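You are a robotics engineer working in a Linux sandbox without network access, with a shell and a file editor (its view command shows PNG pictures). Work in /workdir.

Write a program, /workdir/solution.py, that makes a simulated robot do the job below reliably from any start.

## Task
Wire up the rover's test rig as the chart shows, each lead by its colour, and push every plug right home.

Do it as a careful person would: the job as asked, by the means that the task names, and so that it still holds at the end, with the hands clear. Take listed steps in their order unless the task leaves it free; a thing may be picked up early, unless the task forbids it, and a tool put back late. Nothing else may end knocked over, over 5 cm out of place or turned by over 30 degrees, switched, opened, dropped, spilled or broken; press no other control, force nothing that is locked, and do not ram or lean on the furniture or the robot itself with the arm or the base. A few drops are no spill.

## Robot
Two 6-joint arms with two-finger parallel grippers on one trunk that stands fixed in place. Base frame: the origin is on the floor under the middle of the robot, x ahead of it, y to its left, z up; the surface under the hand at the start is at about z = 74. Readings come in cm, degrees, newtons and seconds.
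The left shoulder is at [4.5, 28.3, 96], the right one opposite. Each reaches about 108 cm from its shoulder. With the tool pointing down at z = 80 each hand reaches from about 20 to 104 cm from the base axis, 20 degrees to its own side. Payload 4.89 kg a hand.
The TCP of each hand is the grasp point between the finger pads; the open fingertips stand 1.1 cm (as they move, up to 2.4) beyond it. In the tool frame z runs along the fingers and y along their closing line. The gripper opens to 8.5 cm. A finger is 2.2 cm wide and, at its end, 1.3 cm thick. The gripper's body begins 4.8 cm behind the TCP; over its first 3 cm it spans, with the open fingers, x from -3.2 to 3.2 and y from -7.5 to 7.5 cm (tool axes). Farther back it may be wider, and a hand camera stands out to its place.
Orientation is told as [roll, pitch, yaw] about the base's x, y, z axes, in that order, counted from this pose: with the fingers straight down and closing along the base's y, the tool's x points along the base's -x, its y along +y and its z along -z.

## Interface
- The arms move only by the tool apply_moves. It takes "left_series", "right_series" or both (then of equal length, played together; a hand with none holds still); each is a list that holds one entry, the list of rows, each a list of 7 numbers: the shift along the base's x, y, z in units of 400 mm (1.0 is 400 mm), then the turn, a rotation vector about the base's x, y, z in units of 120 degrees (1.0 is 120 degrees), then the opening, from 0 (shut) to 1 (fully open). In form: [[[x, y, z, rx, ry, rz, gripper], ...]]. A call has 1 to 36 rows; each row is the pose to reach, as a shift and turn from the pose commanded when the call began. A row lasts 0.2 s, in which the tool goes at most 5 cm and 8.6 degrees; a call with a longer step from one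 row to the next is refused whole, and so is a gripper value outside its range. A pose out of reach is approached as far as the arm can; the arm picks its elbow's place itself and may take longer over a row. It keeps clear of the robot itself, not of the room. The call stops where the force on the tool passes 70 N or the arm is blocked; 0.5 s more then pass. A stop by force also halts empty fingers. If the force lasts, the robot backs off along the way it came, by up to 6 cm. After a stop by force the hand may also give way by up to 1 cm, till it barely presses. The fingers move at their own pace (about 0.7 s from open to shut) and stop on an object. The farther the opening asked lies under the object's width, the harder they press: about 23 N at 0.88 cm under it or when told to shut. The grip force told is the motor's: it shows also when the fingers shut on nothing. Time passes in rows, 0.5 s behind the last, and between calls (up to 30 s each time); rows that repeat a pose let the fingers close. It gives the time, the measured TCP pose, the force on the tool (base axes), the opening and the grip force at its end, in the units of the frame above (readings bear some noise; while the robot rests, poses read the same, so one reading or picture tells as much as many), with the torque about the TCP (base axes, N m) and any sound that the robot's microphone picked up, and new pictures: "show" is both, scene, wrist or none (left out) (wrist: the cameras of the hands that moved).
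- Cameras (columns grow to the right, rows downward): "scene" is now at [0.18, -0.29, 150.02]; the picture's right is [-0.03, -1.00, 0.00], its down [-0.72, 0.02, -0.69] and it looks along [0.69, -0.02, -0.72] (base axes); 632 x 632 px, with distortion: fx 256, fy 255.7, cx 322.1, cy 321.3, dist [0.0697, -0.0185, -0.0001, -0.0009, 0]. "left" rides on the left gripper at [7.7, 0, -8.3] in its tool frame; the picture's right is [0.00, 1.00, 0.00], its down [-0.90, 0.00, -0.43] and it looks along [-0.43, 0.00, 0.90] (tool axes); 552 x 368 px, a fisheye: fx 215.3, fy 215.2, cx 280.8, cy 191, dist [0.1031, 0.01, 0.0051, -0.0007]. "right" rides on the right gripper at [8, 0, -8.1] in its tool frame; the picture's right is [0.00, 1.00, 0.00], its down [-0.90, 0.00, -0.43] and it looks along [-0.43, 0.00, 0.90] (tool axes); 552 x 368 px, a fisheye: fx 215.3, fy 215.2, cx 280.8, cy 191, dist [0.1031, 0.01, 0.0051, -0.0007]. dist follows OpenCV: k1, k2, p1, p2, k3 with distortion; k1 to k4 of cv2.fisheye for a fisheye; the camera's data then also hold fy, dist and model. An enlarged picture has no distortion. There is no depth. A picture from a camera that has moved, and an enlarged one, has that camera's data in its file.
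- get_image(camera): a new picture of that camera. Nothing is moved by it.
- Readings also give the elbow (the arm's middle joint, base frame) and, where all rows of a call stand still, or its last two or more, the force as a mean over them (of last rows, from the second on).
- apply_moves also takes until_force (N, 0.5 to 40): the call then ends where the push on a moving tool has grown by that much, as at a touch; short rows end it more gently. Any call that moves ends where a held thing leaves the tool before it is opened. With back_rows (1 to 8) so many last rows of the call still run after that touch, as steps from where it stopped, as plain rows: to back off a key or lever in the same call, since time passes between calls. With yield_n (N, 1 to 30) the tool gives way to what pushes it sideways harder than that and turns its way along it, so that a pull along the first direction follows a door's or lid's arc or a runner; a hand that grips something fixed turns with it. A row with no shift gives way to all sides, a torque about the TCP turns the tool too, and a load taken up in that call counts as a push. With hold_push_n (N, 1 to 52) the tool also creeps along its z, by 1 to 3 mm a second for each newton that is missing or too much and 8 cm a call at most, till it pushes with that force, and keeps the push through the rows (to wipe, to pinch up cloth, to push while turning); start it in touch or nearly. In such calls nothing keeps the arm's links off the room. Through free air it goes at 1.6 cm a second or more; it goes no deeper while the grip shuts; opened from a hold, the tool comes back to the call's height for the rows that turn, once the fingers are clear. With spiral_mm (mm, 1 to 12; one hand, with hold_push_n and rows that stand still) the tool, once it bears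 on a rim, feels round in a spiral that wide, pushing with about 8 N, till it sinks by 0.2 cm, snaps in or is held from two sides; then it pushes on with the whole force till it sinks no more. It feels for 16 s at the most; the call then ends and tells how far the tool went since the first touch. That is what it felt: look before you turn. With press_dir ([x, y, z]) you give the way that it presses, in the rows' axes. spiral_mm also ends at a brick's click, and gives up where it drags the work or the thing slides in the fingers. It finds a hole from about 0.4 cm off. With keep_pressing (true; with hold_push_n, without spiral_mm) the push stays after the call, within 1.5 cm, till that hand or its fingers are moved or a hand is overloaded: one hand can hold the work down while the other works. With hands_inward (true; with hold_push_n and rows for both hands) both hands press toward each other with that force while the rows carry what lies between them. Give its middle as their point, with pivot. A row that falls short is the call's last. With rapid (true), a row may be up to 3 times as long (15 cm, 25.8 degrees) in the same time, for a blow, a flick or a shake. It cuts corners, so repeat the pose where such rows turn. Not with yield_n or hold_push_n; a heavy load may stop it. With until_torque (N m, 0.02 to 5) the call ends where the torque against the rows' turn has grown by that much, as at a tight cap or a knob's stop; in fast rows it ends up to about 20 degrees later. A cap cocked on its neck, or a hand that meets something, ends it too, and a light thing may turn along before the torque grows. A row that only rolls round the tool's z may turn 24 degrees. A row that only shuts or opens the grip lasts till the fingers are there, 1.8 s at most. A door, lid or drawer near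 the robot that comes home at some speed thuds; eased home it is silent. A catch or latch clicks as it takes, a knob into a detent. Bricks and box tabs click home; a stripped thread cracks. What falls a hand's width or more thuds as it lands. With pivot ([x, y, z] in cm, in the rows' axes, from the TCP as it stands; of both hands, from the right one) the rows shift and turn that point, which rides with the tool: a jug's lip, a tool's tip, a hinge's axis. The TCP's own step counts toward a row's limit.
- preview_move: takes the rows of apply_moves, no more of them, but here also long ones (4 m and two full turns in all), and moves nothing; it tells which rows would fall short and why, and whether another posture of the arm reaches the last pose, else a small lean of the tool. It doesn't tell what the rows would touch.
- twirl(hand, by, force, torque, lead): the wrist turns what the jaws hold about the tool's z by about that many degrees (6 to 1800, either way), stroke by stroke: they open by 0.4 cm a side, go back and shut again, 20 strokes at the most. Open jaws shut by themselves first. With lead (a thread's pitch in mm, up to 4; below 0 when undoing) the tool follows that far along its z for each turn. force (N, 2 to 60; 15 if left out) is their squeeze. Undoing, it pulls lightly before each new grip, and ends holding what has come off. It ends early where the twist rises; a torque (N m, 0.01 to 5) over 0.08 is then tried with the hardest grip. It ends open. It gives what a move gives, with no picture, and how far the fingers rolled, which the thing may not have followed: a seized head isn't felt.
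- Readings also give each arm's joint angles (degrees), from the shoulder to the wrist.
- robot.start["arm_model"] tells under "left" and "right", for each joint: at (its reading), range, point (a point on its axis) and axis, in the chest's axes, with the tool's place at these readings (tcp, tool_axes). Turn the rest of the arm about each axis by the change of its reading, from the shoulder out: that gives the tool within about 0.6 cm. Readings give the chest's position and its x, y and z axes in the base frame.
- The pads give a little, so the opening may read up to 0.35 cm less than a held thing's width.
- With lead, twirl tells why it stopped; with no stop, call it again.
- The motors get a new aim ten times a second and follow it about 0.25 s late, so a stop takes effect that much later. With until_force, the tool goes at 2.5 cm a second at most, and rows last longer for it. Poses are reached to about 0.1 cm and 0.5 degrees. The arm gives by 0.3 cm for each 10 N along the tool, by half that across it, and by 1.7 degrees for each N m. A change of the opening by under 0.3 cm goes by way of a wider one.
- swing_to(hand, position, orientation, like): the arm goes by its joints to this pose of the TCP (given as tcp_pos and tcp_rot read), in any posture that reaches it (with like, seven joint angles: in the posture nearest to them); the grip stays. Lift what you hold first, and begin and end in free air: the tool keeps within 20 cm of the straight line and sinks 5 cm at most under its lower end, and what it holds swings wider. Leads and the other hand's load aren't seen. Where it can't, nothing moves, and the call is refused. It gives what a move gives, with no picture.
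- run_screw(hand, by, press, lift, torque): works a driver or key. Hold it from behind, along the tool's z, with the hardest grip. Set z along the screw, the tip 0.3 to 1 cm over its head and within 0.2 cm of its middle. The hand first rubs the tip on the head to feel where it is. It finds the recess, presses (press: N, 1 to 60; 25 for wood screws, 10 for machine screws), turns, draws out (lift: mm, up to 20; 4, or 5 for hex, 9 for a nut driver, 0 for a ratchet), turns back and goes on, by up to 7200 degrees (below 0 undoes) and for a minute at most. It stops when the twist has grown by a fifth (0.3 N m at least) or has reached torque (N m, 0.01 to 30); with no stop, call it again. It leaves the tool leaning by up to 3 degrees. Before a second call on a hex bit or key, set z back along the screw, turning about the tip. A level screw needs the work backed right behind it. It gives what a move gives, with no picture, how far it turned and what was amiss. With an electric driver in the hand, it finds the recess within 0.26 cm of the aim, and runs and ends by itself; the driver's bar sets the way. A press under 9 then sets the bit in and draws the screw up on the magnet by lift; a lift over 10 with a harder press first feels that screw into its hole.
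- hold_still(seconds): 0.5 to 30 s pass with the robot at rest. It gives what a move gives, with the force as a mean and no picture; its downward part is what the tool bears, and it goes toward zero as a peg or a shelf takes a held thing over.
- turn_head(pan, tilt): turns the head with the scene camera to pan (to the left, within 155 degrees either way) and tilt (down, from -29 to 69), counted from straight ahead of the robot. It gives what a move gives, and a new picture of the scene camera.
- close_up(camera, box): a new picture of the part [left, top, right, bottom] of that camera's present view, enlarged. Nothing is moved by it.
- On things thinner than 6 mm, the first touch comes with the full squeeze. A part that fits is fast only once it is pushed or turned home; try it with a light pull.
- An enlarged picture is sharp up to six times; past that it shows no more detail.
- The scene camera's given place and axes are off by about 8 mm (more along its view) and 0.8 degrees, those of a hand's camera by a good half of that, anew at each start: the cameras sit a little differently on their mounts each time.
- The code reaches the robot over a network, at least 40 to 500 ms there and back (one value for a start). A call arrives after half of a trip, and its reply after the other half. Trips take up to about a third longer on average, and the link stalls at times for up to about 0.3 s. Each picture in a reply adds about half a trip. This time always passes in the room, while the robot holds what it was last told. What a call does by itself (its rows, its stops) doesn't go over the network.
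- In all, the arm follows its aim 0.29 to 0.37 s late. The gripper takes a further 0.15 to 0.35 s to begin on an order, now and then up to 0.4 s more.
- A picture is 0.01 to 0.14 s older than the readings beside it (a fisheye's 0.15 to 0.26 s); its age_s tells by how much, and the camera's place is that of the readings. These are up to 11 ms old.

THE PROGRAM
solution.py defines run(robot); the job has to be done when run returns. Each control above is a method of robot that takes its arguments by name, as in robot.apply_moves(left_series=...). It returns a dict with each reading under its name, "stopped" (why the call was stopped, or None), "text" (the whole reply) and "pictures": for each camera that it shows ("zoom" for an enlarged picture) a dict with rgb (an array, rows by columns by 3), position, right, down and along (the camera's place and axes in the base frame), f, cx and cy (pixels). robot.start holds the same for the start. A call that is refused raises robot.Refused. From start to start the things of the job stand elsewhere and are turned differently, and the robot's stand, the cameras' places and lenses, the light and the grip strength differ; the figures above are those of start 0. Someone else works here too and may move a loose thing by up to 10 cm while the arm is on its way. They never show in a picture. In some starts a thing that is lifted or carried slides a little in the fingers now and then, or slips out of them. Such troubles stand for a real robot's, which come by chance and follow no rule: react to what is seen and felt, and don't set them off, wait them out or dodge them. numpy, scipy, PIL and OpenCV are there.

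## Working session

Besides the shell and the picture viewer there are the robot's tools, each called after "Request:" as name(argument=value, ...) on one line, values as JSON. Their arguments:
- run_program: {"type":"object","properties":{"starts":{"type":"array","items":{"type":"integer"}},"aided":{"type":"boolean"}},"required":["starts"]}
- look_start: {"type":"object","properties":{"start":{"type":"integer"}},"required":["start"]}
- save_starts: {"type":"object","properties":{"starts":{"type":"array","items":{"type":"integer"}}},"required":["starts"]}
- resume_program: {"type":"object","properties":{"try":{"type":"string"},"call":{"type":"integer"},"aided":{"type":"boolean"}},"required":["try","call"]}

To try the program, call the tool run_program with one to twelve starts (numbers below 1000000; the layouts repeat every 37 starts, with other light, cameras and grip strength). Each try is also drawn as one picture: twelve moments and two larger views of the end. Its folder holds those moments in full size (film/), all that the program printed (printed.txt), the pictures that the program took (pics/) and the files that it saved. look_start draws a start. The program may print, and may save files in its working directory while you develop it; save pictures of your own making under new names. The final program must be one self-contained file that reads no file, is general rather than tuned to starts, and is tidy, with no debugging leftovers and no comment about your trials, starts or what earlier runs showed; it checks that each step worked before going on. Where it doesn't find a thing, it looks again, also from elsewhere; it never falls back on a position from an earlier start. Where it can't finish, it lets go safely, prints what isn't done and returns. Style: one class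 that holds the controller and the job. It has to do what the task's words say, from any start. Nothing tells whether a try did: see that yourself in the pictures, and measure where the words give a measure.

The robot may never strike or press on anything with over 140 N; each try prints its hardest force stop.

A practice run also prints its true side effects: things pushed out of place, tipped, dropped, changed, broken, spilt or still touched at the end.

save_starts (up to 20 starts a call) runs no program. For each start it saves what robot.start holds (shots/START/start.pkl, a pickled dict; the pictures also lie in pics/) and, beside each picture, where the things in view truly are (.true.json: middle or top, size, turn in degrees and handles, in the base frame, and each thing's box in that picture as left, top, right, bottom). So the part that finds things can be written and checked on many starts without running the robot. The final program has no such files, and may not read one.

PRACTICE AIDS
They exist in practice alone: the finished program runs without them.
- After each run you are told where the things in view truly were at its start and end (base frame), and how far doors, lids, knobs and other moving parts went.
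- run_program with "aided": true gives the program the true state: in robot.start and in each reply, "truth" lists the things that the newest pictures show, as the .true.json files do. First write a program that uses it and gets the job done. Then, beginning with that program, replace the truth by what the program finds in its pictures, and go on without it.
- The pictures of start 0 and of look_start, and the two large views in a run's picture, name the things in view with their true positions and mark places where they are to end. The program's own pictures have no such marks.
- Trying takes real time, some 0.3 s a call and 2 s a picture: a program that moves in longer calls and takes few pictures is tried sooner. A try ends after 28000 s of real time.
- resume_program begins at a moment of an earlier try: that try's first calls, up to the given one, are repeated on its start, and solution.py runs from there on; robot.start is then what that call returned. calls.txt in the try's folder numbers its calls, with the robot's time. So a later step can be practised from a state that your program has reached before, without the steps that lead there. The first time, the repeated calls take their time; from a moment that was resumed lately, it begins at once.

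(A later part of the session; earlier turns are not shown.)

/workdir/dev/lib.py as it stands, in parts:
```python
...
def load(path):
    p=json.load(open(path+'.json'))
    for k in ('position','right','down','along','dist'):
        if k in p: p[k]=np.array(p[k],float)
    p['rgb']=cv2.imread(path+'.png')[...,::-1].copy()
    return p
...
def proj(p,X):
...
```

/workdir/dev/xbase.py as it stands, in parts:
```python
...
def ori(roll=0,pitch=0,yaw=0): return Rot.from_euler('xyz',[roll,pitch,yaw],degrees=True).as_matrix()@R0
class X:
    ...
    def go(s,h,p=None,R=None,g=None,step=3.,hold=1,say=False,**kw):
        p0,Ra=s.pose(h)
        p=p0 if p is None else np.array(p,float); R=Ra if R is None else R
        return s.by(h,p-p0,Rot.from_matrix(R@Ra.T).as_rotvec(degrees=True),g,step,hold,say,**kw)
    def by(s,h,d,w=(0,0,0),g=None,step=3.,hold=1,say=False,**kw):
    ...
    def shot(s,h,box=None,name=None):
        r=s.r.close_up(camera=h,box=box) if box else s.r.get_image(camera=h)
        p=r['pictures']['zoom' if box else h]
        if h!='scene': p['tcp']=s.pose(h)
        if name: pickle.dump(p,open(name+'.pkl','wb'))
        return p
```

Request:
run_program(starts=[0])

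```text
start 0: the program ran to its end; ended at 50 s after 42 calls; force stops 0; side effects: none; picture: runs/004_start0/film.png
truly, at the start (base frame, cm): white lead middle [64.0, 4.8, 74.3]; white plug middle [75.2, 10.8, 74.6], turned -75.0 degrees; white plug middle [76.7, 5.4, 74.6], turned -75.0 degrees; blue lead middle [58.8, 17.7, 74.3]; blue plug middle [70.7, 22.2, 74.6], turned -82.0 degrees; blue plug middle [71.5, 16.7, 74.6], turned -82.0 degrees; yellow lead middle [62.9, -18.1, 74.3]; yellow plug middle [74.4, -12.3, 74.6], turned -76.0 degrees; yellow plug middle [75.8, -17.7, 74.6], turned -76.0 degrees; green lead middle [63.9, -4.9, 74.3]; green plug middle [75.9, -0.1, 74.6], turned -80.0 degrees; green plug middle [76.9, -5.6, 74.6], turned -80.0 degrees; red lead middle [64.9, -31.2, 74.3]; red plug middle [75.5, -24.0, 74.6], turned -68.0 degrees; red plug middle [77.5, -29.2, 74.6], turned -68.0 degrees
truly, at the end (base frame, cm): white lead middle [64.0, 4.8, 74.3]; white plug middle [75.2, 10.8, 74.6], turned -75.0 degrees; white plug middle [76.7, 5.4, 74.6], turned -75.0 degrees; blue lead middle [58.8, 17.7, 74.3]; blue plug middle [70.7, 22.2, 74.6], turned -82.0 degrees; blue plug middle [71.5, 16.7, 74.6], turned -82.0 degrees; yellow lead middle [62.9, -18.1, 74.3]; yellow plug middle [74.4, -12.3, 74.6], turned -76.0 degrees; yellow plug middle [75.8, -17.7, 74.6], turned -76.0 degrees; green lead middle [63.9, -4.9, 74.3]; green plug middle [75.9, -0.1, 74.6], turned -80.0 degrees; green plug middle [76.9, -5.6, 74.6], turned -80.0 degrees; red lead middle [64.9, -31.2, 74.3]; red plug middle [75.5, -24.0, 74.6], turned -68.0 degrees; red plug middle [77.5, -29.2, 74.6], turned -68.0 degrees
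's z of: [180.0, -160.0]
time_s: 29.9 | tcp_pos: [80.03, 24.05, 90.04] | tcp_rot: [-0.1, -35.1, 0.2] | contact_force: [-1.0, 0.6, 0.2] | ft_torque: [0.0, -0.02, -0.01] | finger_gap: 8.53 | gripper_force: 0.1 | left joints allow a turn about the tool's z of: [170.0, -170.0]
time_s: 31.9 | tcp_pos: [80.01, 15.96, 89.95] | tcp_rot: [0.0, -35.0, -0.2] | contact_force: [-0.2, 0.1, 0.8] | ft_torque: [-0.02, 0.02, 0.0] | finger_gap: 8.53 | gripper_force: 0.0 | left joints allow a turn about the tool's z of: [180.0, -160.0]
time_s: 33.9 | tcp_pos: [79.95, 7.95, 90.05] | tcp_rot: [0.0, -34.9, 0.2] | contact_force: [-0.1, -0.5, -0.2] | ft_torque: [0.02, 0.02, 0.01] | finger_gap: 8.53 | gripper_force: 0.0 | left joints allow a turn about the tool's z of: [190.0, -160.0]
time_s: 36.0 | tcp_pos: [79.9, 1.01, 89.95] | tcp_rot: [0.0, -34.9, 0.2] | contact_force: [-0.5, -1.4, 0.5] | ft_torque: [0.01, 0.0, 0.02] | finger_gap: 8.53 | gripper_force: 0.2 | left joints allow a turn about the tool's z of: [190.0, -150.0]
time_s: 38.0 | tcp_pos: [80.1, 0.98, 83.04] | tcp_rot: [-0.1, -35.0, -0.3] | contact_force: [0.3, 0.5, 0.4] | ft_torque: [0.01, -0.02, -0.03] | finger_gap: 8.53 | gripper_force: 0.1 | left joints allow a turn about the tool's z of: [190.0, -150.0]
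time_s: 40.0 | tcp_pos: [79.94, 8.06, 83.0] | tcp_rot: [-0.2, -35.1, 0.2] | contact_force: [-0.1, -0.7, -1.0] | ft_torque: [0.0, -0.03, -0.01] | finger_gap: 8.53 | gripper_force: 0.1 | left joints allow a turn about the tool's z of: [190.0, -160.0]
time_s: 42.0 | tcp_pos: [80.1, 15.93, 82.83] | tcp_rot: [0.5, -35.1, -0.2] | contact_force: [-0.5, -0.6, 0.0] | ft_torque: [-0.02, -0.04, -0.01] | finger_gap: 8.53 | gripper_force: 0.0 | left joints allow a turn about the tool's z of: [180.0, -160.0]
time_s: 44.0 | tcp_pos: [80.1, 24.02, 83.12] | tcp_rot: [-0.1, -35.1, 0.1] | contact_force: [0.1, 0.2, -0.2] | ft_torque: [-0.03, 0.01, 0.0] | finger_gap: 8.53 | gripper_force: 0.1 | left joints allow a turn about the tool's z of: [170.0, -170.0]
time_s: 46.7 | tcp_pos: [76.94, 16.15, 84.1] | tcp_rot: [0.0, 0.1, 0.0] | contact_force: [0.1, 0.8, -0.3] | ft_torque: [-0.02, 0.0, -0.02] | finger_gap: 8.53 | gripper_force: 0.0 | left joints allow a turn about the tool's z of: [180.0, -160.0]
time_s: 49.9 | tcp_pos: [64.92, 31.19, 99.88] | tcp_rot: [-0.1, 0.0, 0.0] | contact_force: [0.6, 0.0, -0.8] | ft_torque: [0.01, 0.01, 0.0] | finger_gap: 8.53 | gripper_force: 0.1 | left joints allow a turn about the tool's z of: [170.0, -170.0]
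```

```bash
cd /workdir; ls runs/004_start0 runs/004_start0/pics | tr '\n' ' '; cat >> dev/lib.py <<'E'
import pickle
def pk(path): return pickle.load(open(path,'rb'))
def sheet(ims,out,cols=3,size=None,labels=None):
    T=[]
    for i,im in enumerate(ims):
        im=np.ascontiguousarray(im)
        if im.ndim==2: im=np.dstack([im]*3)
        if size: im=cv2.resize(im,size,interpolation=cv2.INTER_AREA)
        else: im=im.copy()
        cv2.putText(im,str(labels[i] if labels else i),(5,18),0,.55,(255,255,0),2)
        T.append(im)
    H=max(t.shape[0] for t in T); W=max(t.shape[1] for t in T)
    T=[cv2.copyMakeBorder(t,0,H-t.shape[0],0,W-t.shape[1],0) for t in T]
    while len(T)%cols: T.append(np.zeros_like(T[0]))
    cv2.imwrite(out,np.vstack([np.hstack(T[i:i+cols]) for i in range(0,len(T),cols)])[...,::-1])
E
cd dev; python3 -c "
from lib import *
d='../runs/004_start0/'
P=[pk(d+n+'.pkl') for n in ['right_a1','right_a3','right_b1','left_b2','right_b3','right_c']]
print([(p['f'],p['cx'],p['cy']) for p in P])
sheet([p['rgb'][::-1,::-1] for p in P],'o.png')"
```

```text
runs/004_start0: calls.txt film film.png left_a0.pkl left_a1.pkl left_a2.pkl left_a3.pkl left_b0.pkl left_b1.pkl left_b2.pkl left_b3.pkl left_c.pkl pics printed.txt right_a0.pkl right_a1.pkl right_a2.pkl right_a3.pkl right_a4.pkl right_b0.pkl right_b1.pkl right_b2.pkl right_b3.pkl right_b4.pkl right_c.pkl solution.py  runs/004_start0/pics: 000_left.json 000_left.png 000_right.json 000_right.png 000_scene.json 000_scene.png 002_zoom.json 002_zoom.png 004_zoom.json 004_zoom.png 007_zoom.json 007_zoom.png 009_zoom.json 009_zoom.png 011_zoom.json 011_zoom.png 014_zoom.json 014_zoom.png 016_zoom.json 016_zoom.png 018_zoom.json 018_zoom.png 021_zoom.json 021_zoom.png 023_zoom.json 023_zoom.png 025_right.json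 025_right.png 029_zoom.json 029_zoom.png 031_zoom.json 031_zoom.png 034_zoom.json 034_zoom.png 036_zoom.json 036_zoom.png 039_zoom.json 039_zoom.png 041_zoom.json 041_zoom.png 043_zoom.json 043_zoom.png 046_zoom.json 046_zoom.png 048_left.json 048_left.png [(468.9, 278.1, 306.8), (468.9, 278.1, 306.8), (568.9, 278.5, 438.2), (568.9, 278.5, 438.2), (568.9, 278.5, 438.2), (215.3, 280.8, 191.0)]
```

View /workdir/dev/o.png

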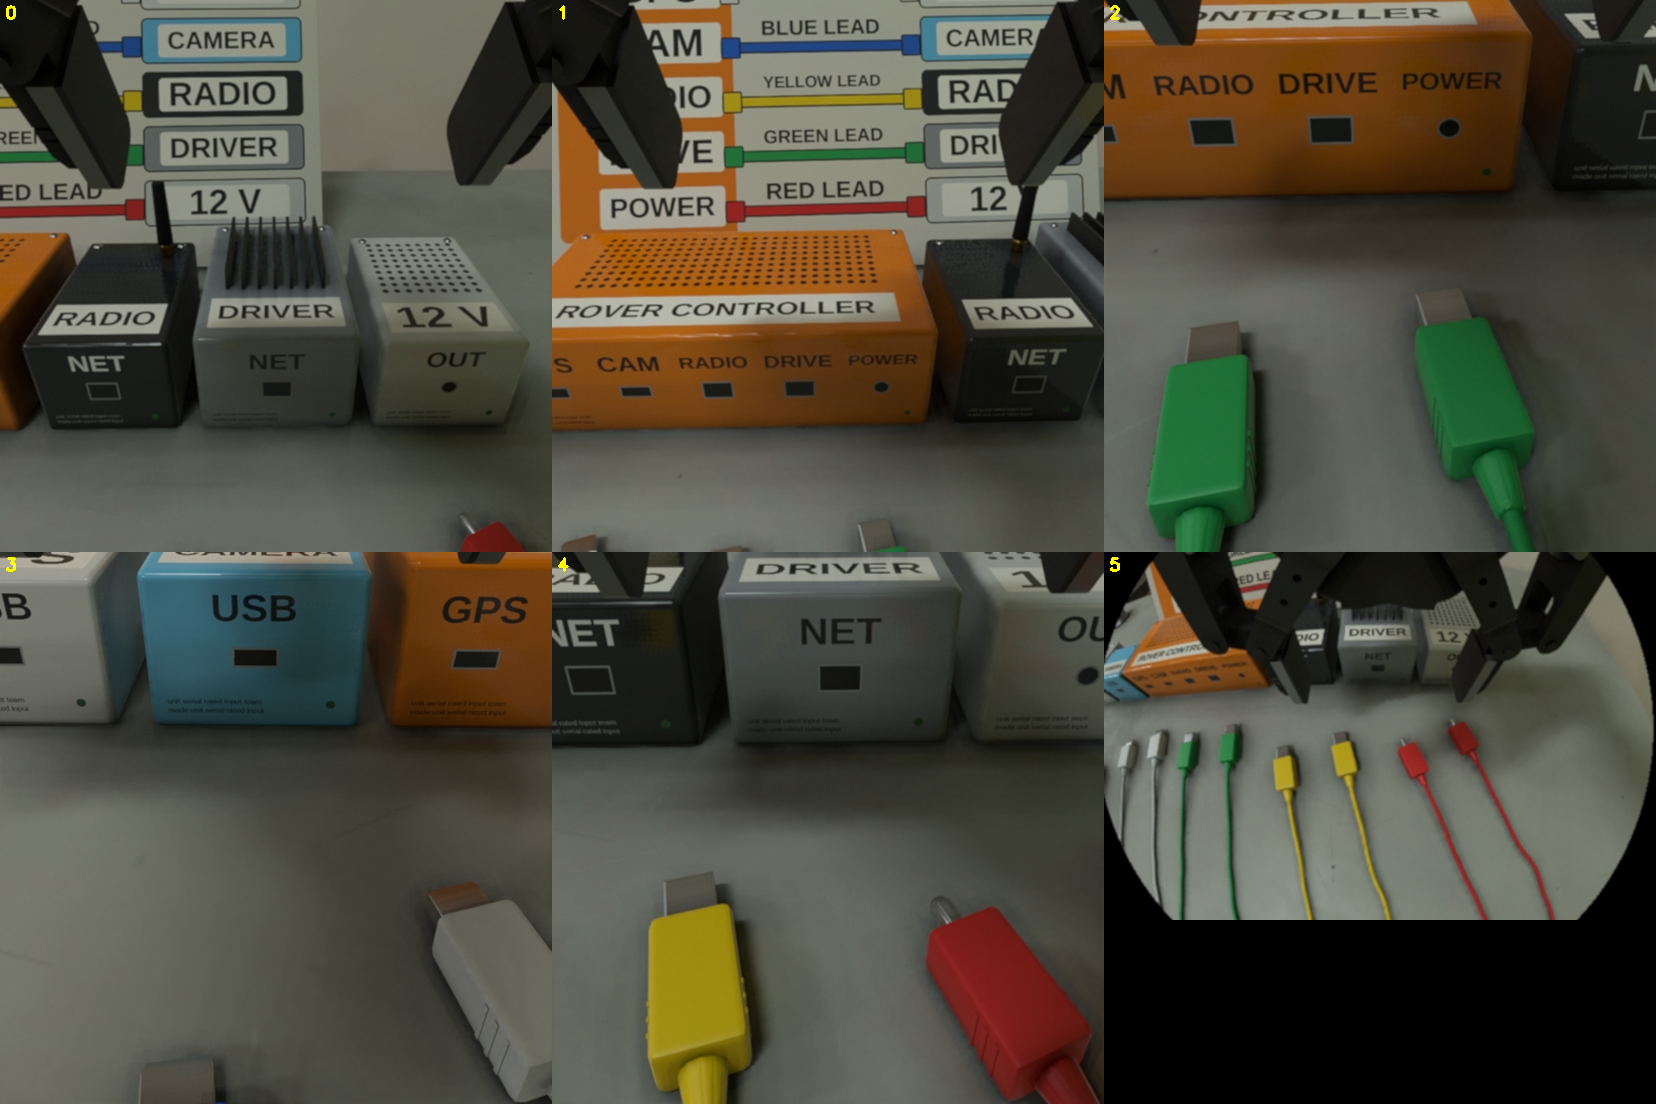

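```bash
cd /workdir/dev; cat > survey.py <<'E'
from lib import *
np.set_printoptions(precision=3,suppress=True,linewidth=200)
d='../runs/004_start0/'
names=[f'right_a{i}' for i in range(5)]+[f'right_b{i}' for i in range(5)]+[f'left_a{i}' for i in range(4)]+[f'left_b{i}' for i in range(4)]
P={n:pk(d+n+'.pkl') for n in names}
def ortho(p,x,y0,y1,z0,z1,res):
    ys=np.arange(y0,y1,-res); zs=np.arange(z0,z1,-res)
    Y,Z=np.meshgrid(ys,zs); uv=proj(p,np.c_[np.full(Y.size,x),Y.ravel(),Z.ravel()]).astype(np.float32)
    return cv2.remap(p['rgb'],uv[:,0].reshape(Y.shape),uv[:,1].reshape(Y.shape),cv2.INTER_LINEAR)
if __name__=='__main__':
    sheet([ortho(P[n],85.5,30,-36,81,73,0.04) for n in ['right_a0','right_a2','right_a4','right_b1','left_a0','left_a2','left_b0']],'o.png',cols=1)
E
python3 survey.py
```

```text
(no output)
```

View /workdir/dev/o.png

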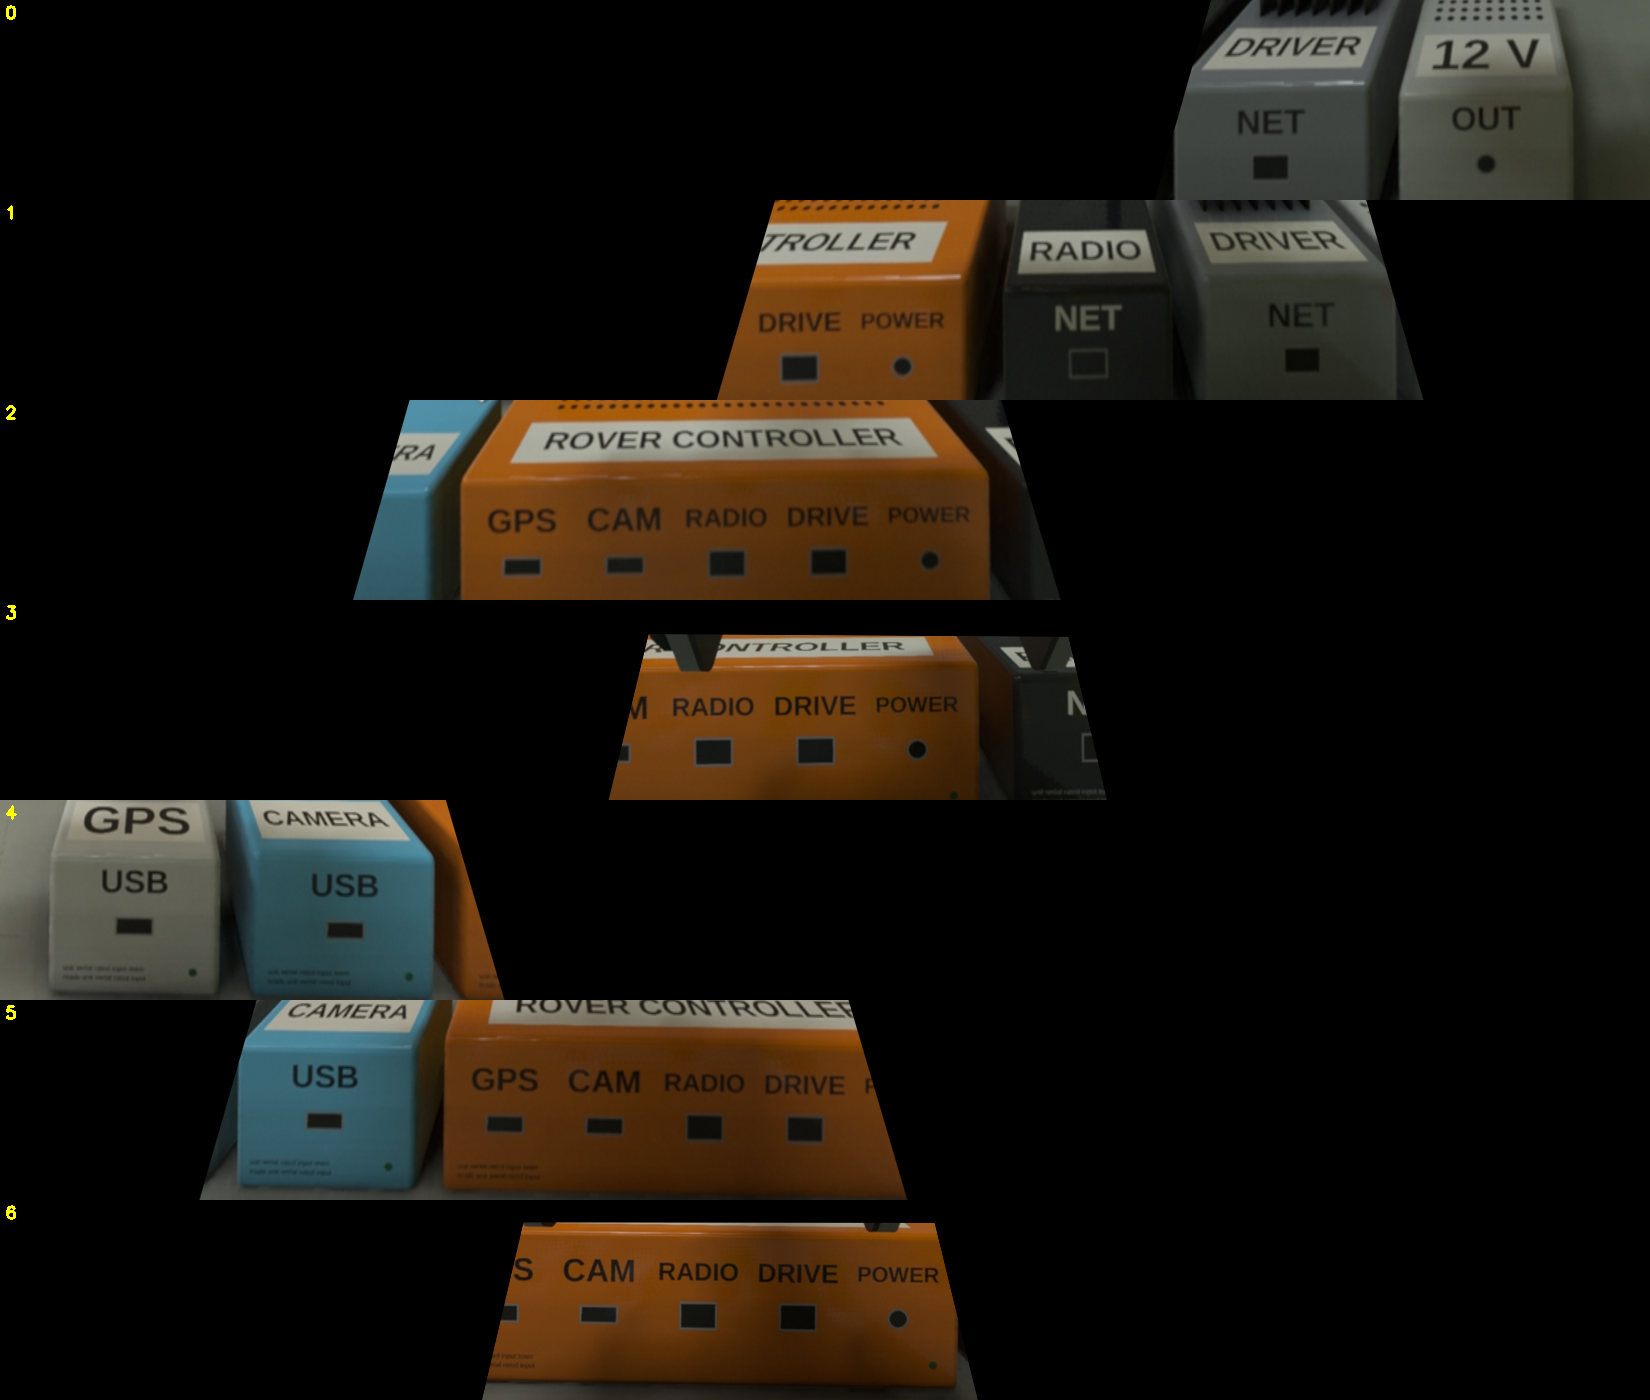

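```bash
cd /workdir/dev; cat > ba.py <<'E'
from survey import *
from scipy.optimize import least_squares
from scipy.spatial.transform import Rotation as Rot
from scipy import ndimage as ndi
KIND='uuuunnbnnb'
SZ={'u':(1.3,.55),'n':(1.3,.9),'b':(.68,.68)}
Y0=np.array([24.6,16.3,9.2,5.2,1.2,-2.8,-6.8,-14,-22.2,-30.5])
def kern(k,res):
    w,h=SZ[k]; n=int(.85/res); g=np.arange(-n,n+1)*res; U,V=np.meshgrid(g,g)
    d=np.hypot(U,V)-w/2 if k=='b' else np.maximum(abs(U)-w/2,abs(V)-h/2)
    K=d*np.exp(-d*d/(2*.04**2)); K[K>0]/=K[K>0].sum(); K[K<0]/=-K[K<0].sum(); return K.astype(np.float32)
def find(p,k,c,rad=1.,res=.02):
    m=rad+.9
    im=ortho(p,c[0],c[1]+m,c[1]-m,c[2]+m,c[2]-m,res).astype(np.float32)
    uv=proj(p,c)[0]
    if not (25<uv[0]<527 and 25<uv[1]<527): return None
    g=np.log(im@[.3,.55,.15]+8).astype(np.float32); K=kern(k,res)
    s=cv2.matchTemplate(g,K,cv2.TM_CCORR); i,j=np.unravel_index(s.argmax(),s.shape)
    if min(i,j)==0 or i==s.shape[0]-1 or j==s.shape[1]-1: return None
    f=lambda a,b,c:.5*(a-c)/(a-2*b+c)
    n=len(K)//2
    X=np.array([c[0],c[1]+m-(j+n+f(*s[i,j-1:j+2]))*res,c[2]+m-(i+n+f(*s[i-1:i+2,j]))*res])
    return X,s.max()
def corr(p,e):
    q=dict(p); R=Rc(p); q['position']=p['position']+e[:3]@R
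    R2=Rot.from_rotvec(np.radians(e[3:6])).as_matrix()@R; q['right'],q['down'],q['along']=R2; return q
if __name__=='__main__':
  S=np.c_[np.full(10,87.5),Y0,np.full(10,76)]; E={'l':np.zeros(6),'r':np.zeros(6)}; E['r'][1]=0
  for it in range(3):
    obs=[]
    for n,p in P.items():
        q=corr(p,E[n[0]])
        for i in range(10):
            r=find(q,KIND[i],S[i],1.6 if it==0 else .4)
            if r and r[1]>.15:
                obs.append((n,i,proj(q,r[0])[0]))
                if it==0: print(n,i,r)
    def res(x):
        S=x[:30].reshape(10,3); E={'l':x[30:36],'r':x[36:42]}
        Q={n:corr(p,E[n[0]]) for n,p in P.items()}
        return np.r_[np.concatenate([proj(Q[n],S[i])[0]-uv for n,i,uv in obs]),x[30:]*.5]
    o=least_squares(res,np.r_[S.ravel(),E['l'],E['r']],loss='soft_l1',f_scale=.5)
    S=o.x[:30].reshape(10,3); E={'l':o.x[30:36],'r':o.x[36:42]}
    print(np.median(abs(o.fun)),abs(o.fun).max())
  print(S,E); 
  for (n,i,uv),r in zip(obs,o.fun[:-12].reshape(-1,2)): print(n,i,r,end='; ')
E
python3 ba.py | tail -16
```

```text
left_b3 0 (array([87.5  , 24.735, 75.214]), np.float32(0.5982448))
left_b3 1 (array([87.5  , 15.021, 75.061]), np.float32(0.5554136))
1.3712988765347092 52.50918986157535
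0.4104962056698721 18.654927359359135
0.3668744110977684 9.367897666722854
[[ 84.045  24.267  77.229]
 [ 84.616  16.413  76.76 ]
 [ 84.622   9.589  76.823]
 [ 84.939   5.62   76.424]
 [ 84.777   1.895  76.52 ]
 [ 84.835  -1.974  76.519]
 [ 84.861  -4.4    76.608]
 [ 89.355 -12.811  75.672]
 [ 90.176 -21.981  73.997]
 [ 90.69  -29.323  74.133]] {'l': array([ -1.415,   4.142,   0.326, -13.555,  -3.966,   0.527]), 'r': array([ 1.357, -0.625,  0.744,  0.619, -0.027, -0.507])}
right_a1 7 [0.293 0.172]; right_a1 9 [-0.312  0.482]; right_a2 5 [-0.174  0.179]; right_a2 6 [0.36  0.118]; right_a2 7 [-2.679 -0.121]; right_a3 3 [-0.097  0.367]; right_a3 6 [ 0.554 -0.272]; right_a3 7 [ 0.273 -0.045]; right_a4 2 [ 0.118 -2.496]; right_a4 3 [0.947 0.062]; right_b0 2 [ 0.03 -0.94]; right_b0 3 [ 0.837 -0.289]; right_b0 4 [-0.255  0.076]; right_b0 5 [0.024 0.198]; right_b0 6 [-0.193  0.011]; right_b1 4 [-0.197  0.035]; right_b1 5 [0.049 0.317]; right_b1 6 [-0.212 -0.236]; right_b2 6 [-0.637  0.672]; right_b2 8 [-0.012  2.985]; right_b3 8 [ 0.013 -3.405]; right_b4 9 [ 0.205 -0.286]; left_a0 0 [ 5.587 -0.037]; left_a1 1 [ 0.096 -2.883]; left_a1 2 [-7.704  2.259]; left_a1 3 [-4.155  1.809]; left_a2 1 [-5.664  0.468]; left_a2 2 [-1.191 -1.598]; left_a2 3 [ 1.858 -2.118]; left_a2 4 [ 3.175 -1.72 ]; left_a2 5 [ 8.47  -2.247]; left_a3 3 [0.901 0.454]; left_a3 4 [1.681 1.264]; left_a3 5 [-4.347  0.489]; left_a3 6 [ 4.222 -0.174]; left_b0 3 [-9.368 -1.137]; left_b0 4 [-0.079 -0.192]; left_b0 5 [ 0.043 -2.309]; left_b1 2 [2.871 3.568]; left_b1 3 [-1.283  0.241]; left_b1 4 [-0.131  0.089]; left_b2 1 [ 0.814 -0.385]; left_b2 2 [0.017 0.366]; left_b3 0 [-0.422  0.024]; left_b3 1 [-0.185  0.657]; 
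```

```bash
cd /workdir/dev; sed -i 's/^Y0=.*/Y0=np.array([24.4,16.3,9.2,5.4,1.6,-2.2,-6,-13,-21,-29])/; s/np.full(10,87.5),Y0,np.full(10,76)/np.full(10,84),Y0,np.full(10,76.2)/; s/1.6 if it==0/1.1 if it==0/' ba.py; python3 ba.py | tail -16
```

```text
left_b3 0 (array([84.   , 24.509, 77.179]), np.float32(0.9296195))
left_b3 1 (array([84.   , 16.839, 77.056]), np.float32(0.788953))
0.11938645957738458 0.470067025673643
0.13867496062567852 0.7971129841011475
0.13736384468717233 0.7947874445785601
[[ 90.128  24.371  73.068]
 [ 83.909  15.947  76.665]
 [ 83.957   9.06   76.636]
 [ 83.941   5.25   76.645]
 [ 83.955   1.456  76.644]
 [ 83.941  -2.341  76.654]
 [ 83.925  -6.135  76.661]
 [ 83.945 -13.032  76.651]
 [ 83.953 -21.035  76.653]
 [ 83.989 -29.038  76.611]] {'l': array([-0.643, -0.545, -0.595,  0.122, -0.104,  0.785]), 'r': array([ 0.404,  0.508, -0.852,  0.376,  0.096, -0.613])}
right_a0 8 [-0.004  0.104]; right_a0 9 [-0.268 -0.037]; right_a1 7 [ 0.068 -0.099]; right_a1 8 [-0.063 -0.034]; right_a1 9 [0.006 0.037]; right_a2 5 [-0.18  -0.098]; right_a2 6 [ 0.144 -0.163]; right_a2 7 [ 0.098 -0.123]; right_a2 8 [ 0.004 -0.087]; right_a3 3 [-0.045  0.211]; right_a3 4 [0.164 0.216]; right_a3 5 [0.301 0.106]; right_a3 6 [ 0.298 -0.025]; right_a3 7 [0.194 0.141]; right_a4 2 [0.084 0.146]; right_a4 3 [ 0.001 -0.015]; right_a4 4 [0.01  0.013]; right_a4 5 [-0.119 -0.029]; right_a4 6 [-0.345 -0.169]; right_b0 2 [ 0.166 -0.06 ]; right_b0 3 [ 0.097 -0.04 ]; right_b0 4 [ 0.165 -0.014]; right_b0 5 [-0.064  0.12 ]; right_b1 4 [-0.279 -0.137]; right_b1 5 [-0.095 -0.05 ]; right_b1 6 [-0.048  0.083]; right_b2 6 [-0.164 -0.014]; right_b2 7 [-0.338  0.166]; right_b3 7 [ 0.043 -0.105]; right_b3 8 [0.044 0.012]; right_b4 9 [ 0.169 -0.   ]; left_a0 0 [-0.089  0.001]; left_a0 1 [-0.092  0.253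]; left_a1 1 [ 0.146 -0.288]; left_a1 2 [0.531 0.016]; left_a1 3 [ 0.201 -0.029]; left_a2 1 [ 0.158 -0.541]; left_a2 2 [ 0.098 -0.368]; left_a2 3 [-0.038 -0.533]; left_a2 4 [ 0.009 -0.572]; left_a2 5 [-0.135 -0.728]; left_a3 2 [-0.191  0.664]; left_a3 3 [-0.166  0.541]; left_a3 4 [-0.104  0.495]; left_a3 5 [-0.042  0.487]; left_a3 6 [-0.068  0.347]; left_b0 3 [ 0.308 -0.158]; left_b0 4 [ 0.306 -0.14 ]; left_b0 5 [ 0.359 -0.005]; left_b0 6 [ 0.178 -0.029]; left_b1 2 [-0.115  0.036]; left_b1 3 [-0.418  0.086]; left_b1 4 [-0.253  0.161]; left_b2 1 [-0.795 -0.138]; left_b2 2 [-0.358 -0.163]; left_b3 0 [ 0.064 -0.001]; left_b3 1 [0.349 0.687]; 
```

```bash
cd /workdir; cat dev/xbase.py > solution.py; cat >> solution.py <<'E'
def run(robot):
    x=X(robot)
    for h,y in (('left',8),('right',-5)):
        k=0
        for (dx,dy,z,ro,pi,ya) in [(-6,0,90,0,-30,0),(-5,0,83,0,-30,0),(-5,4,83,0,0,-35),(-5,-4,83,0,0,35),(-5,0,80,0,0,0),(-6,0,86,25,-10,0),(-6,0,86,-25,-10,0),(-8,0,90,0,10,0)]:
            x.go(h,[84+dx,y+dy,z],ori(ro,pi,ya),hold=2)
            x.shot(h,[150,60,410,320],f'{h}_k{k}'); k+=1
        if h=='left': x.go(h,[65,38,100],ori(0,0,0))
    h='right'
    c=np.array([75.8,-17.7]); a=np.radians(14); u=np.array([np.cos(a),np.sin(a)])
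    c=c-0.5*u
    x.go(h,[*c,84],ori(0,0,14),g=0.42,hold=3,say=True)
    x.shot(h,[200,140,360,300],'p0')
    x.go(h,[*c,79],ori(0,0,14),say=True)
    x.shot(h,[200,170,360,330],'p1')
    x.go(h,[*c,75.5],ori(0,0,14),step=.2,until_force=4,say=True)
    x.by(h,[0,0,.3],say=True)
    x.shot(h,[220,190,340,310],'p2')
    x.by(h,[0,0,0],g=0,say=True,hold=0)
    x.shot(h,[220,190,340,310],'p3')
    x.by(h,[0,0,3],say=True)
    x.shot(h,[220,190,340,310],'p4')
    x.go(h,[79.5,-13.03,78.5],ori(0,0,0),say=True)
    x.shot(h,[220,190,340,310],'p5')
    x.shot('scene',[300,260,380,340],'p6')
E
```

```text
(no output)
```

Request:
run_program(starts=[0], aided=true)

```text
start 0: the program ran to its end; ended at 68 s after 47 calls; force stops 0; side effects: rig yellow lead b is still touched; picture: runs/005_start0/film.png
truly, at the start (base frame, cm): white lead middle [64.0, 4.8, 74.3]; white plug middle [75.2, 10.8, 74.6], turned -75.0 degrees; white plug middle [76.7, 5.4, 74.6], turned -75.0 degrees; blue lead middle [58.8, 17.7, 74.3]; blue plug middle [70.7, 22.2, 74.6], turned -82.0 degrees; blue plug middle [71.5, 16.7, 74.6], turned -82.0 degrees; yellow lead middle [62.9, -18.1, 74.3]; yellow plug middle [74.4, -12.3, 74.6], turned -76.0 degrees; yellow plug middle [75.8, -17.7, 74.6], turned -76.0 degrees; green lead middle [63.9, -4.9, 74.3]; green plug middle [75.9, -0.1, 74.6], turned -80.0 degrees; green plug middle [76.9, -5.6, 74.6], turned -80.0 degrees; red lead middle [64.9, -31.2, 74.3]; red plug middle [75.5, -24.0, 74.6], turned -68.0 degrees; red plug middle [77.5, -29.2, 74.6], turned -68.0 degrees
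truly, at the end (base frame, cm): white lead middle [64.0, 4.8, 74.3]; white plug middle [75.2, 10.8, 74.6], turned -75.0 degrees; white plug middle [76.7, 5.4, 74.6], turned -75.0 degrees; blue lead middle [58.8, 17.7, 74.3]; blue plug middle [70.7, 22.2, 74.6], turned -82.0 degrees; blue plug middle [71.5, 16.7, 74.6], turned -82.0 degrees; yellow lead middle [66.0, -16.2, 74.7]; yellow plug middle [74.7, -12.0, 74.6], turned -88.0 degrees; yellow plug middle [80.0, -13.1, 76.6], turned -90.0 degrees; green lead middle [63.9, -4.9, 74.3]; green plug middle [75.9, -0.1, 74.6], turned -80.0 degrees; green plug middle [76.9, -5.6, 74.6], turned -80.0 degrees; red lead middle [64.9, -31.2, 74.3]; red plug middle [75.5, -24.0, 74.6], turned -68.0 degrees; red plug middle [77.5, -29.2, 74.6], turned -68.0 degrees; wiring chart middle [108.3, -3.5, 87.3], turned -88.0 degrees
time_s: 54.1 | tcp_pos: [75.17, -17.65, 83.94] | tcp_rot: [0.0, 0.2, 13.8] | contact_force: [0.2, 0.6, 0.0] | mean force: [-0.16, -0.22, -0.07] | ft_torque: [0.0, 0.01, 0.0] | finger_gap: 3.59 | gripper_force: 0.0 | right joints allow a turn about the tool's z of: [180.0, -170.0]
time_s: 56.0 | tcp_pos: [75.4, -17.98, 78.92] | tcp_rot: [-0.2, -0.2, 14.3] | contact_force: [0.0, 0.8, -0.8] | ft_torque: [-0.01, -0.04, 0.01] | finger_gap: 3.59 | gripper_force: 0.1 | right joints allow a turn about the tool's z of: [180.0, -170.0]
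time_s: 60.4 | tcp_pos: [75.33, -17.75, 76.29] | tcp_rot: [0.3, -0.3, 13.8] | contact_force: [-1.0, -0.1, 1.1] | ft_torque: [-0.02, -0.01, -0.05] | finger_gap: 3.59 | gripper_force: 0.0 | right joints allow a turn about the tool's z of: [180.0, -170.0] | stopped in row 17 (right hand): the force on the tool changed by as much as was asked; the commanded pose now lies on the row's line, as far along as the tool got
time_s: 61.7 | tcp_pos: [75.35, -17.78, 76.59] | tcp_rot: [0.3, -0.4, 13.8] | contact_force: [0.2, -0.1, -0.7] | ft_torque: [0.01, -0.04, 0.02] | finger_gap: 3.59 | gripper_force: 0.1 | right joints allow a turn about the tool's z of: [180.0, -170.0]
time_s: 63.5 | tcp_pos: [75.36, -17.78, 76.61] | tcp_rot: [0.5, 0.1, 13.8] | contact_force: [0.2, -0.9, 0.9] | mean force: [-0.51, 0.05, 0.11] | ft_torque: [0.01, 0.01, -0.01] | finger_gap: 1.79 | gripper_force: 22.6 | right joints allow a turn about the tool's z of: [180.0, -170.0]
time_s: 65.1 | tcp_pos: [75.23, -17.9, 79.49] | tcp_rot: [0.5, 0.1, 13.8] | contact_force: [0.4, 0.0, 0.0] | ft_torque: [-0.03, -0.01, 0.02] | finger_gap: 1.79 | gripper_force: 23.0 | right joints allow a turn about the tool's z of: [180.0, -170.0]
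time_s: 67.2 | tcp_pos: [79.58, -13.1, 78.58] | tcp_rot: [-0.1, -0.1, 0.2] | contact_force: [0.3, -0.2, -0.1] | ft_torque: [-0.02, -0.02, 0.0] | finger_gap: 1.79 | gripper_force: 22.8 | right joints allow a turn about the tool's z of: [160.0, -180.0]
```

```bash
cd /workdir/dev; python3 -c "
from lib import *
d='../runs/005_start0/'
P=[pk(d+n+'.pkl') for n in ['p0','p1','p2','p3','p5','p6']]
print([(p['f'],p['cx'],p['cy']) for p in P])
sheet([p['rgb'][::-1,::-1] for p in P[:5]]+[P[5]['rgb']],'o.png',size=(552,552))"
```

```text
[(675.4, 278.9, 171.3), (648.3, 278.9, 68.5), (903.0, 279.9, 4.1), (903.0, 279.9, 4.1), (903.0, 279.9, 4.1), (2026.8, 175.0, 483.9)]
```

View /workdir/dev/o.png

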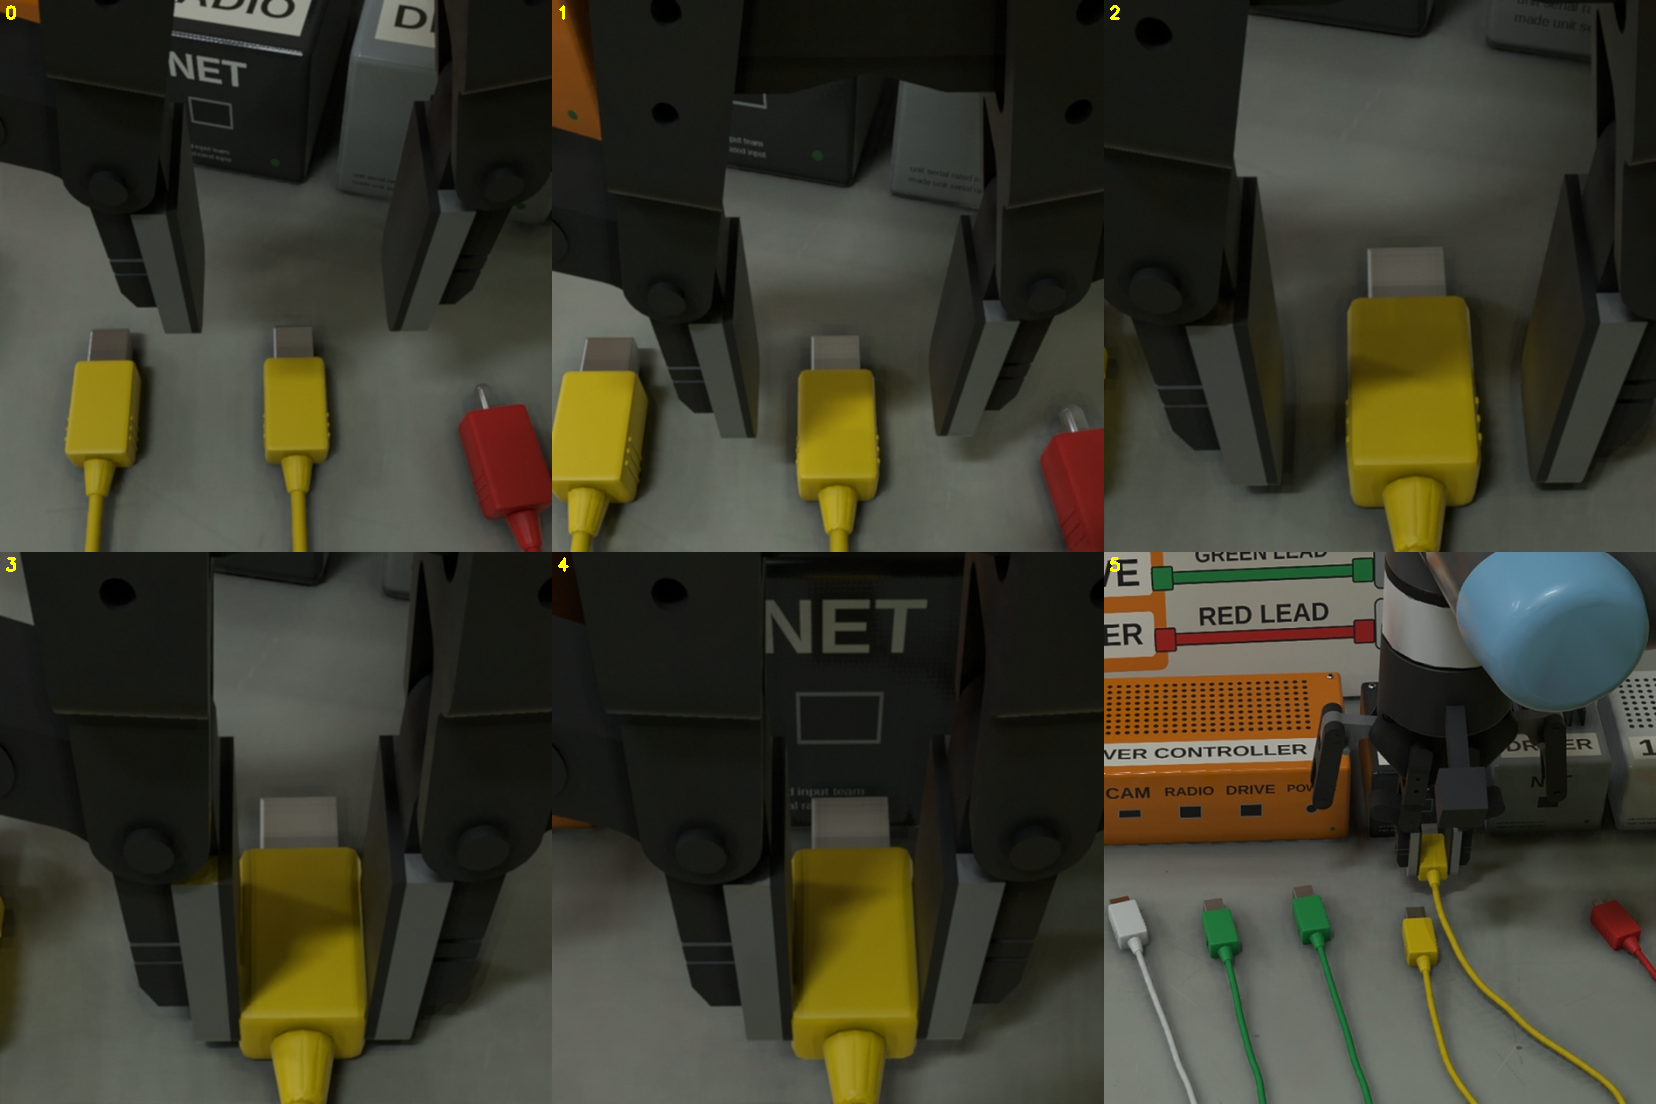

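```bash
cd /workdir/dev; cat > ba2.py <<'E'
from ba import *
import sys
OFF=np.array([22.5,14.5,7.6,3.8,0,-3.8,-7.6,-14.5,-22.5,-30.5])
d='../runs/005_start0/'
P2={f'{h}_k{i}':pk(d+f'{h}_k{i}.pkl') for h in('left','right') for i in range(8)}
PP={**P,**P2}
def rig(r): return np.c_[r[0]-OFF*np.sin(r[3]),r[1]+OFF*np.cos(r[3]),np.full(10,r[2])]
r=np.array([83.95,1.456,76.645,0]); E={'l':np.array([-0.643, -0.545, -0.595,  0.122, -0.104,  0.785]), 'r': np.array([ 0.404,  0.508, -0.852,  0.376,  0.096, -0.613])}
S=rig(r)
for it in range(3):
    obs=[]
    for n,p in PP.items():
        q=corr(p,E[n[0]])
        for i in range(10):
            f=find(q,KIND[i],S[i],.6 if it==0 else .25)
            if f and f[1]>.3: obs.append((n,i,proj(q,f[0])[0]))
    def res(x):
        S=x[:30].reshape(10,3); E={'l':x[30:36],'r':x[36:42]}
        Q={n:corr(p,E[n[0]]) for n,p in PP.items()}
        return np.r_[np.concatenate([proj(Q[n],S[i])[0]-uv for n,i,uv in obs]),x[30:]*.5]
    o=least_squares(res,np.r_[S.ravel(),E['l'],E['r']],loss='cauchy',f_scale=.5)
    S=o.x[:30].reshape(10,3); E={'l':o.x[30:36],'r':o.x[36:42]}
    print(np.median(abs(o.fun)),abs(o.fun).max())
print(S,S[:,1]-S[4,1],E)
for (n,i,uv),r in zip(obs,o.fun[:-12].reshape(-1,2)):
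    if '_k' in n: print(n,i,r.round(1),end='; ')
pickle.dump(E,open('E0.pkl','wb'))
sheet([p['rgb'][::-1,::-1] for p in list(P2.values())[8:]],'o.png',cols=4,size=(400,400))
E
python3 ba2.py; tail -22 ../runs/005_start0/calls.txt
```

```text
0.15855421608324605 1.1641763293587815
0.1578508934612728 1.0881344780876248
0.15767679594300432 1.0925075428137347
[[ 84.461  24.062  76.887]
 [ 84.465  16.074  76.9  ]
 [ 84.48    9.183  76.891]
 [ 84.477   5.376  76.891]
 [ 84.489   1.581  76.89 ]
 [ 84.485  -2.219  76.892]
 [ 84.456  -6.01   76.907]
 [ 84.461 -12.91   76.907]
 [ 84.479 -20.909  76.905]
 [ 84.512 -28.912  76.866]] [ 22.481  14.493   7.602   3.795   0.     -3.8    -7.591 -14.491 -22.49  -30.493] {'l': array([-0.485, -0.063, -0.241,  0.107, -0.038,  0.821]), 'r': array([ 0.54 ,  0.982, -0.522,  0.39 ,  0.119, -0.599])}
left_k0 1 [0.7 0. ]; left_k0 2 [ 0.8 -0. ]; left_k0 3 [ 0.6 -0. ]; left_k0 4 [ 0.7 -0. ]; left_k0 5 [ 0.6 -0.1]; left_k0 6 [ 0.5 -0.2]; left_k1 1 [-0.  -0.1]; left_k1 2 [ 0.1 -0.1]; left_k1 3 [-0.2 -0.1]; left_k1 4 [-0.1 -0.2]; left_k1 5 [-0.2 -0.1]; left_k2 1 [-0.2  0.1]; left_k2 2 [0.2 0.1]; left_k2 3 [0.1 0.2]; left_k2 4 [0.1 0.2]; left_k2 5 [0.1 0.2]; left_k3 1 [ 0.6 -0.2]; left_k3 2 [ 0.6 -0.1]; left_k3 3 [ 0.6 -0.1]; left_k3 4 [ 0.7 -0.1]; left_k3 5 [ 0.7 -0. ]; left_k4 2 [ 0.  -0.1]; left_k4 3 [-0.1 -0.1]; left_k4 5 [-0.7 -0.1]; left_k5 0 [-0.1  0.2]; left_k5 1 [0.1 0.2]; left_k5 2 [0.2 0.3]; left_k5 3 [0.2 0.3]; left_k5 4 [-0.2  0.3]; left_k6 1 [-0.3  0.2]; left_k6 2 [0.  0.4]; left_k6 3 [-0.   0.4]; left_k6 4 [0.1 0.4]; left_k6 5 [0.1 0.5]; left_k6 6 [-0.1  0.2]; left_k7 0 [-0.9 -0.5]; left_k7 1 [-0.2 -0.3]; left_k7 2 [-0.1 -0.2]; left_k7 3 [-0.1 -0.2]; left_k7 4 [ 0.  -0.4]; right_k0 2 [-0.  -0.1]; right_k0 3 [ 0.  -0.2]; right_k0 4 [ 0.2 -0.1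]; right_k0 5 [ 0.3 -0.1]; right_k1 3 [-0.2  0.4]; right_k1 4 [0.  0.4]; right_k1 5 [0.1 0.3]; right_k1 6 [0.3 0.4]; right_k1 7 [0.1 0.5]; right_k2 3 [ 0.6 -0.5]; right_k2 4 [ 0.3 -0.3]; right_k2 5 [ 0.4 -0.2]; right_k2 6 [-0.  -0.1]; right_k3 4 [-0.1  0.1]; right_k3 5 [-0.1  0.3]; right_k3 6 [0.3 0.3]; right_k4 5 [0.2 0.1]; right_k4 6 [0.1 0.2]; right_k5 3 [-0.1 -0.6]; right_k5 4 [-0.  -0.5]; right_k5 5 [ 0.  -0.6]; right_k6 4 [0.1 0.2]; right_k6 6 [-0.3  0.4]; 26 43.0 s apply_moves
27 43.2 s close_up
28 45.4 s apply_moves
29 45.6 s close_up
30 48.7 s apply_moves
31 48.9 s close_up
32 51.3 s apply_moves
33 51.6 s close_up
34 54.1 s apply_moves
35 54.4 s close_up
36 56.0 s apply_moves
37 56.2 s close_up
38 60.4 s apply_moves
39 61.7 s apply_moves
40 61.9 s close_up
41 63.5 s apply_moves
42 63.7 s close_up
43 65.1 s apply_moves
44 65.4 s close_up
45 67.2 s apply_moves
46 67.4 s close_up
47 67.8 s close_up
```

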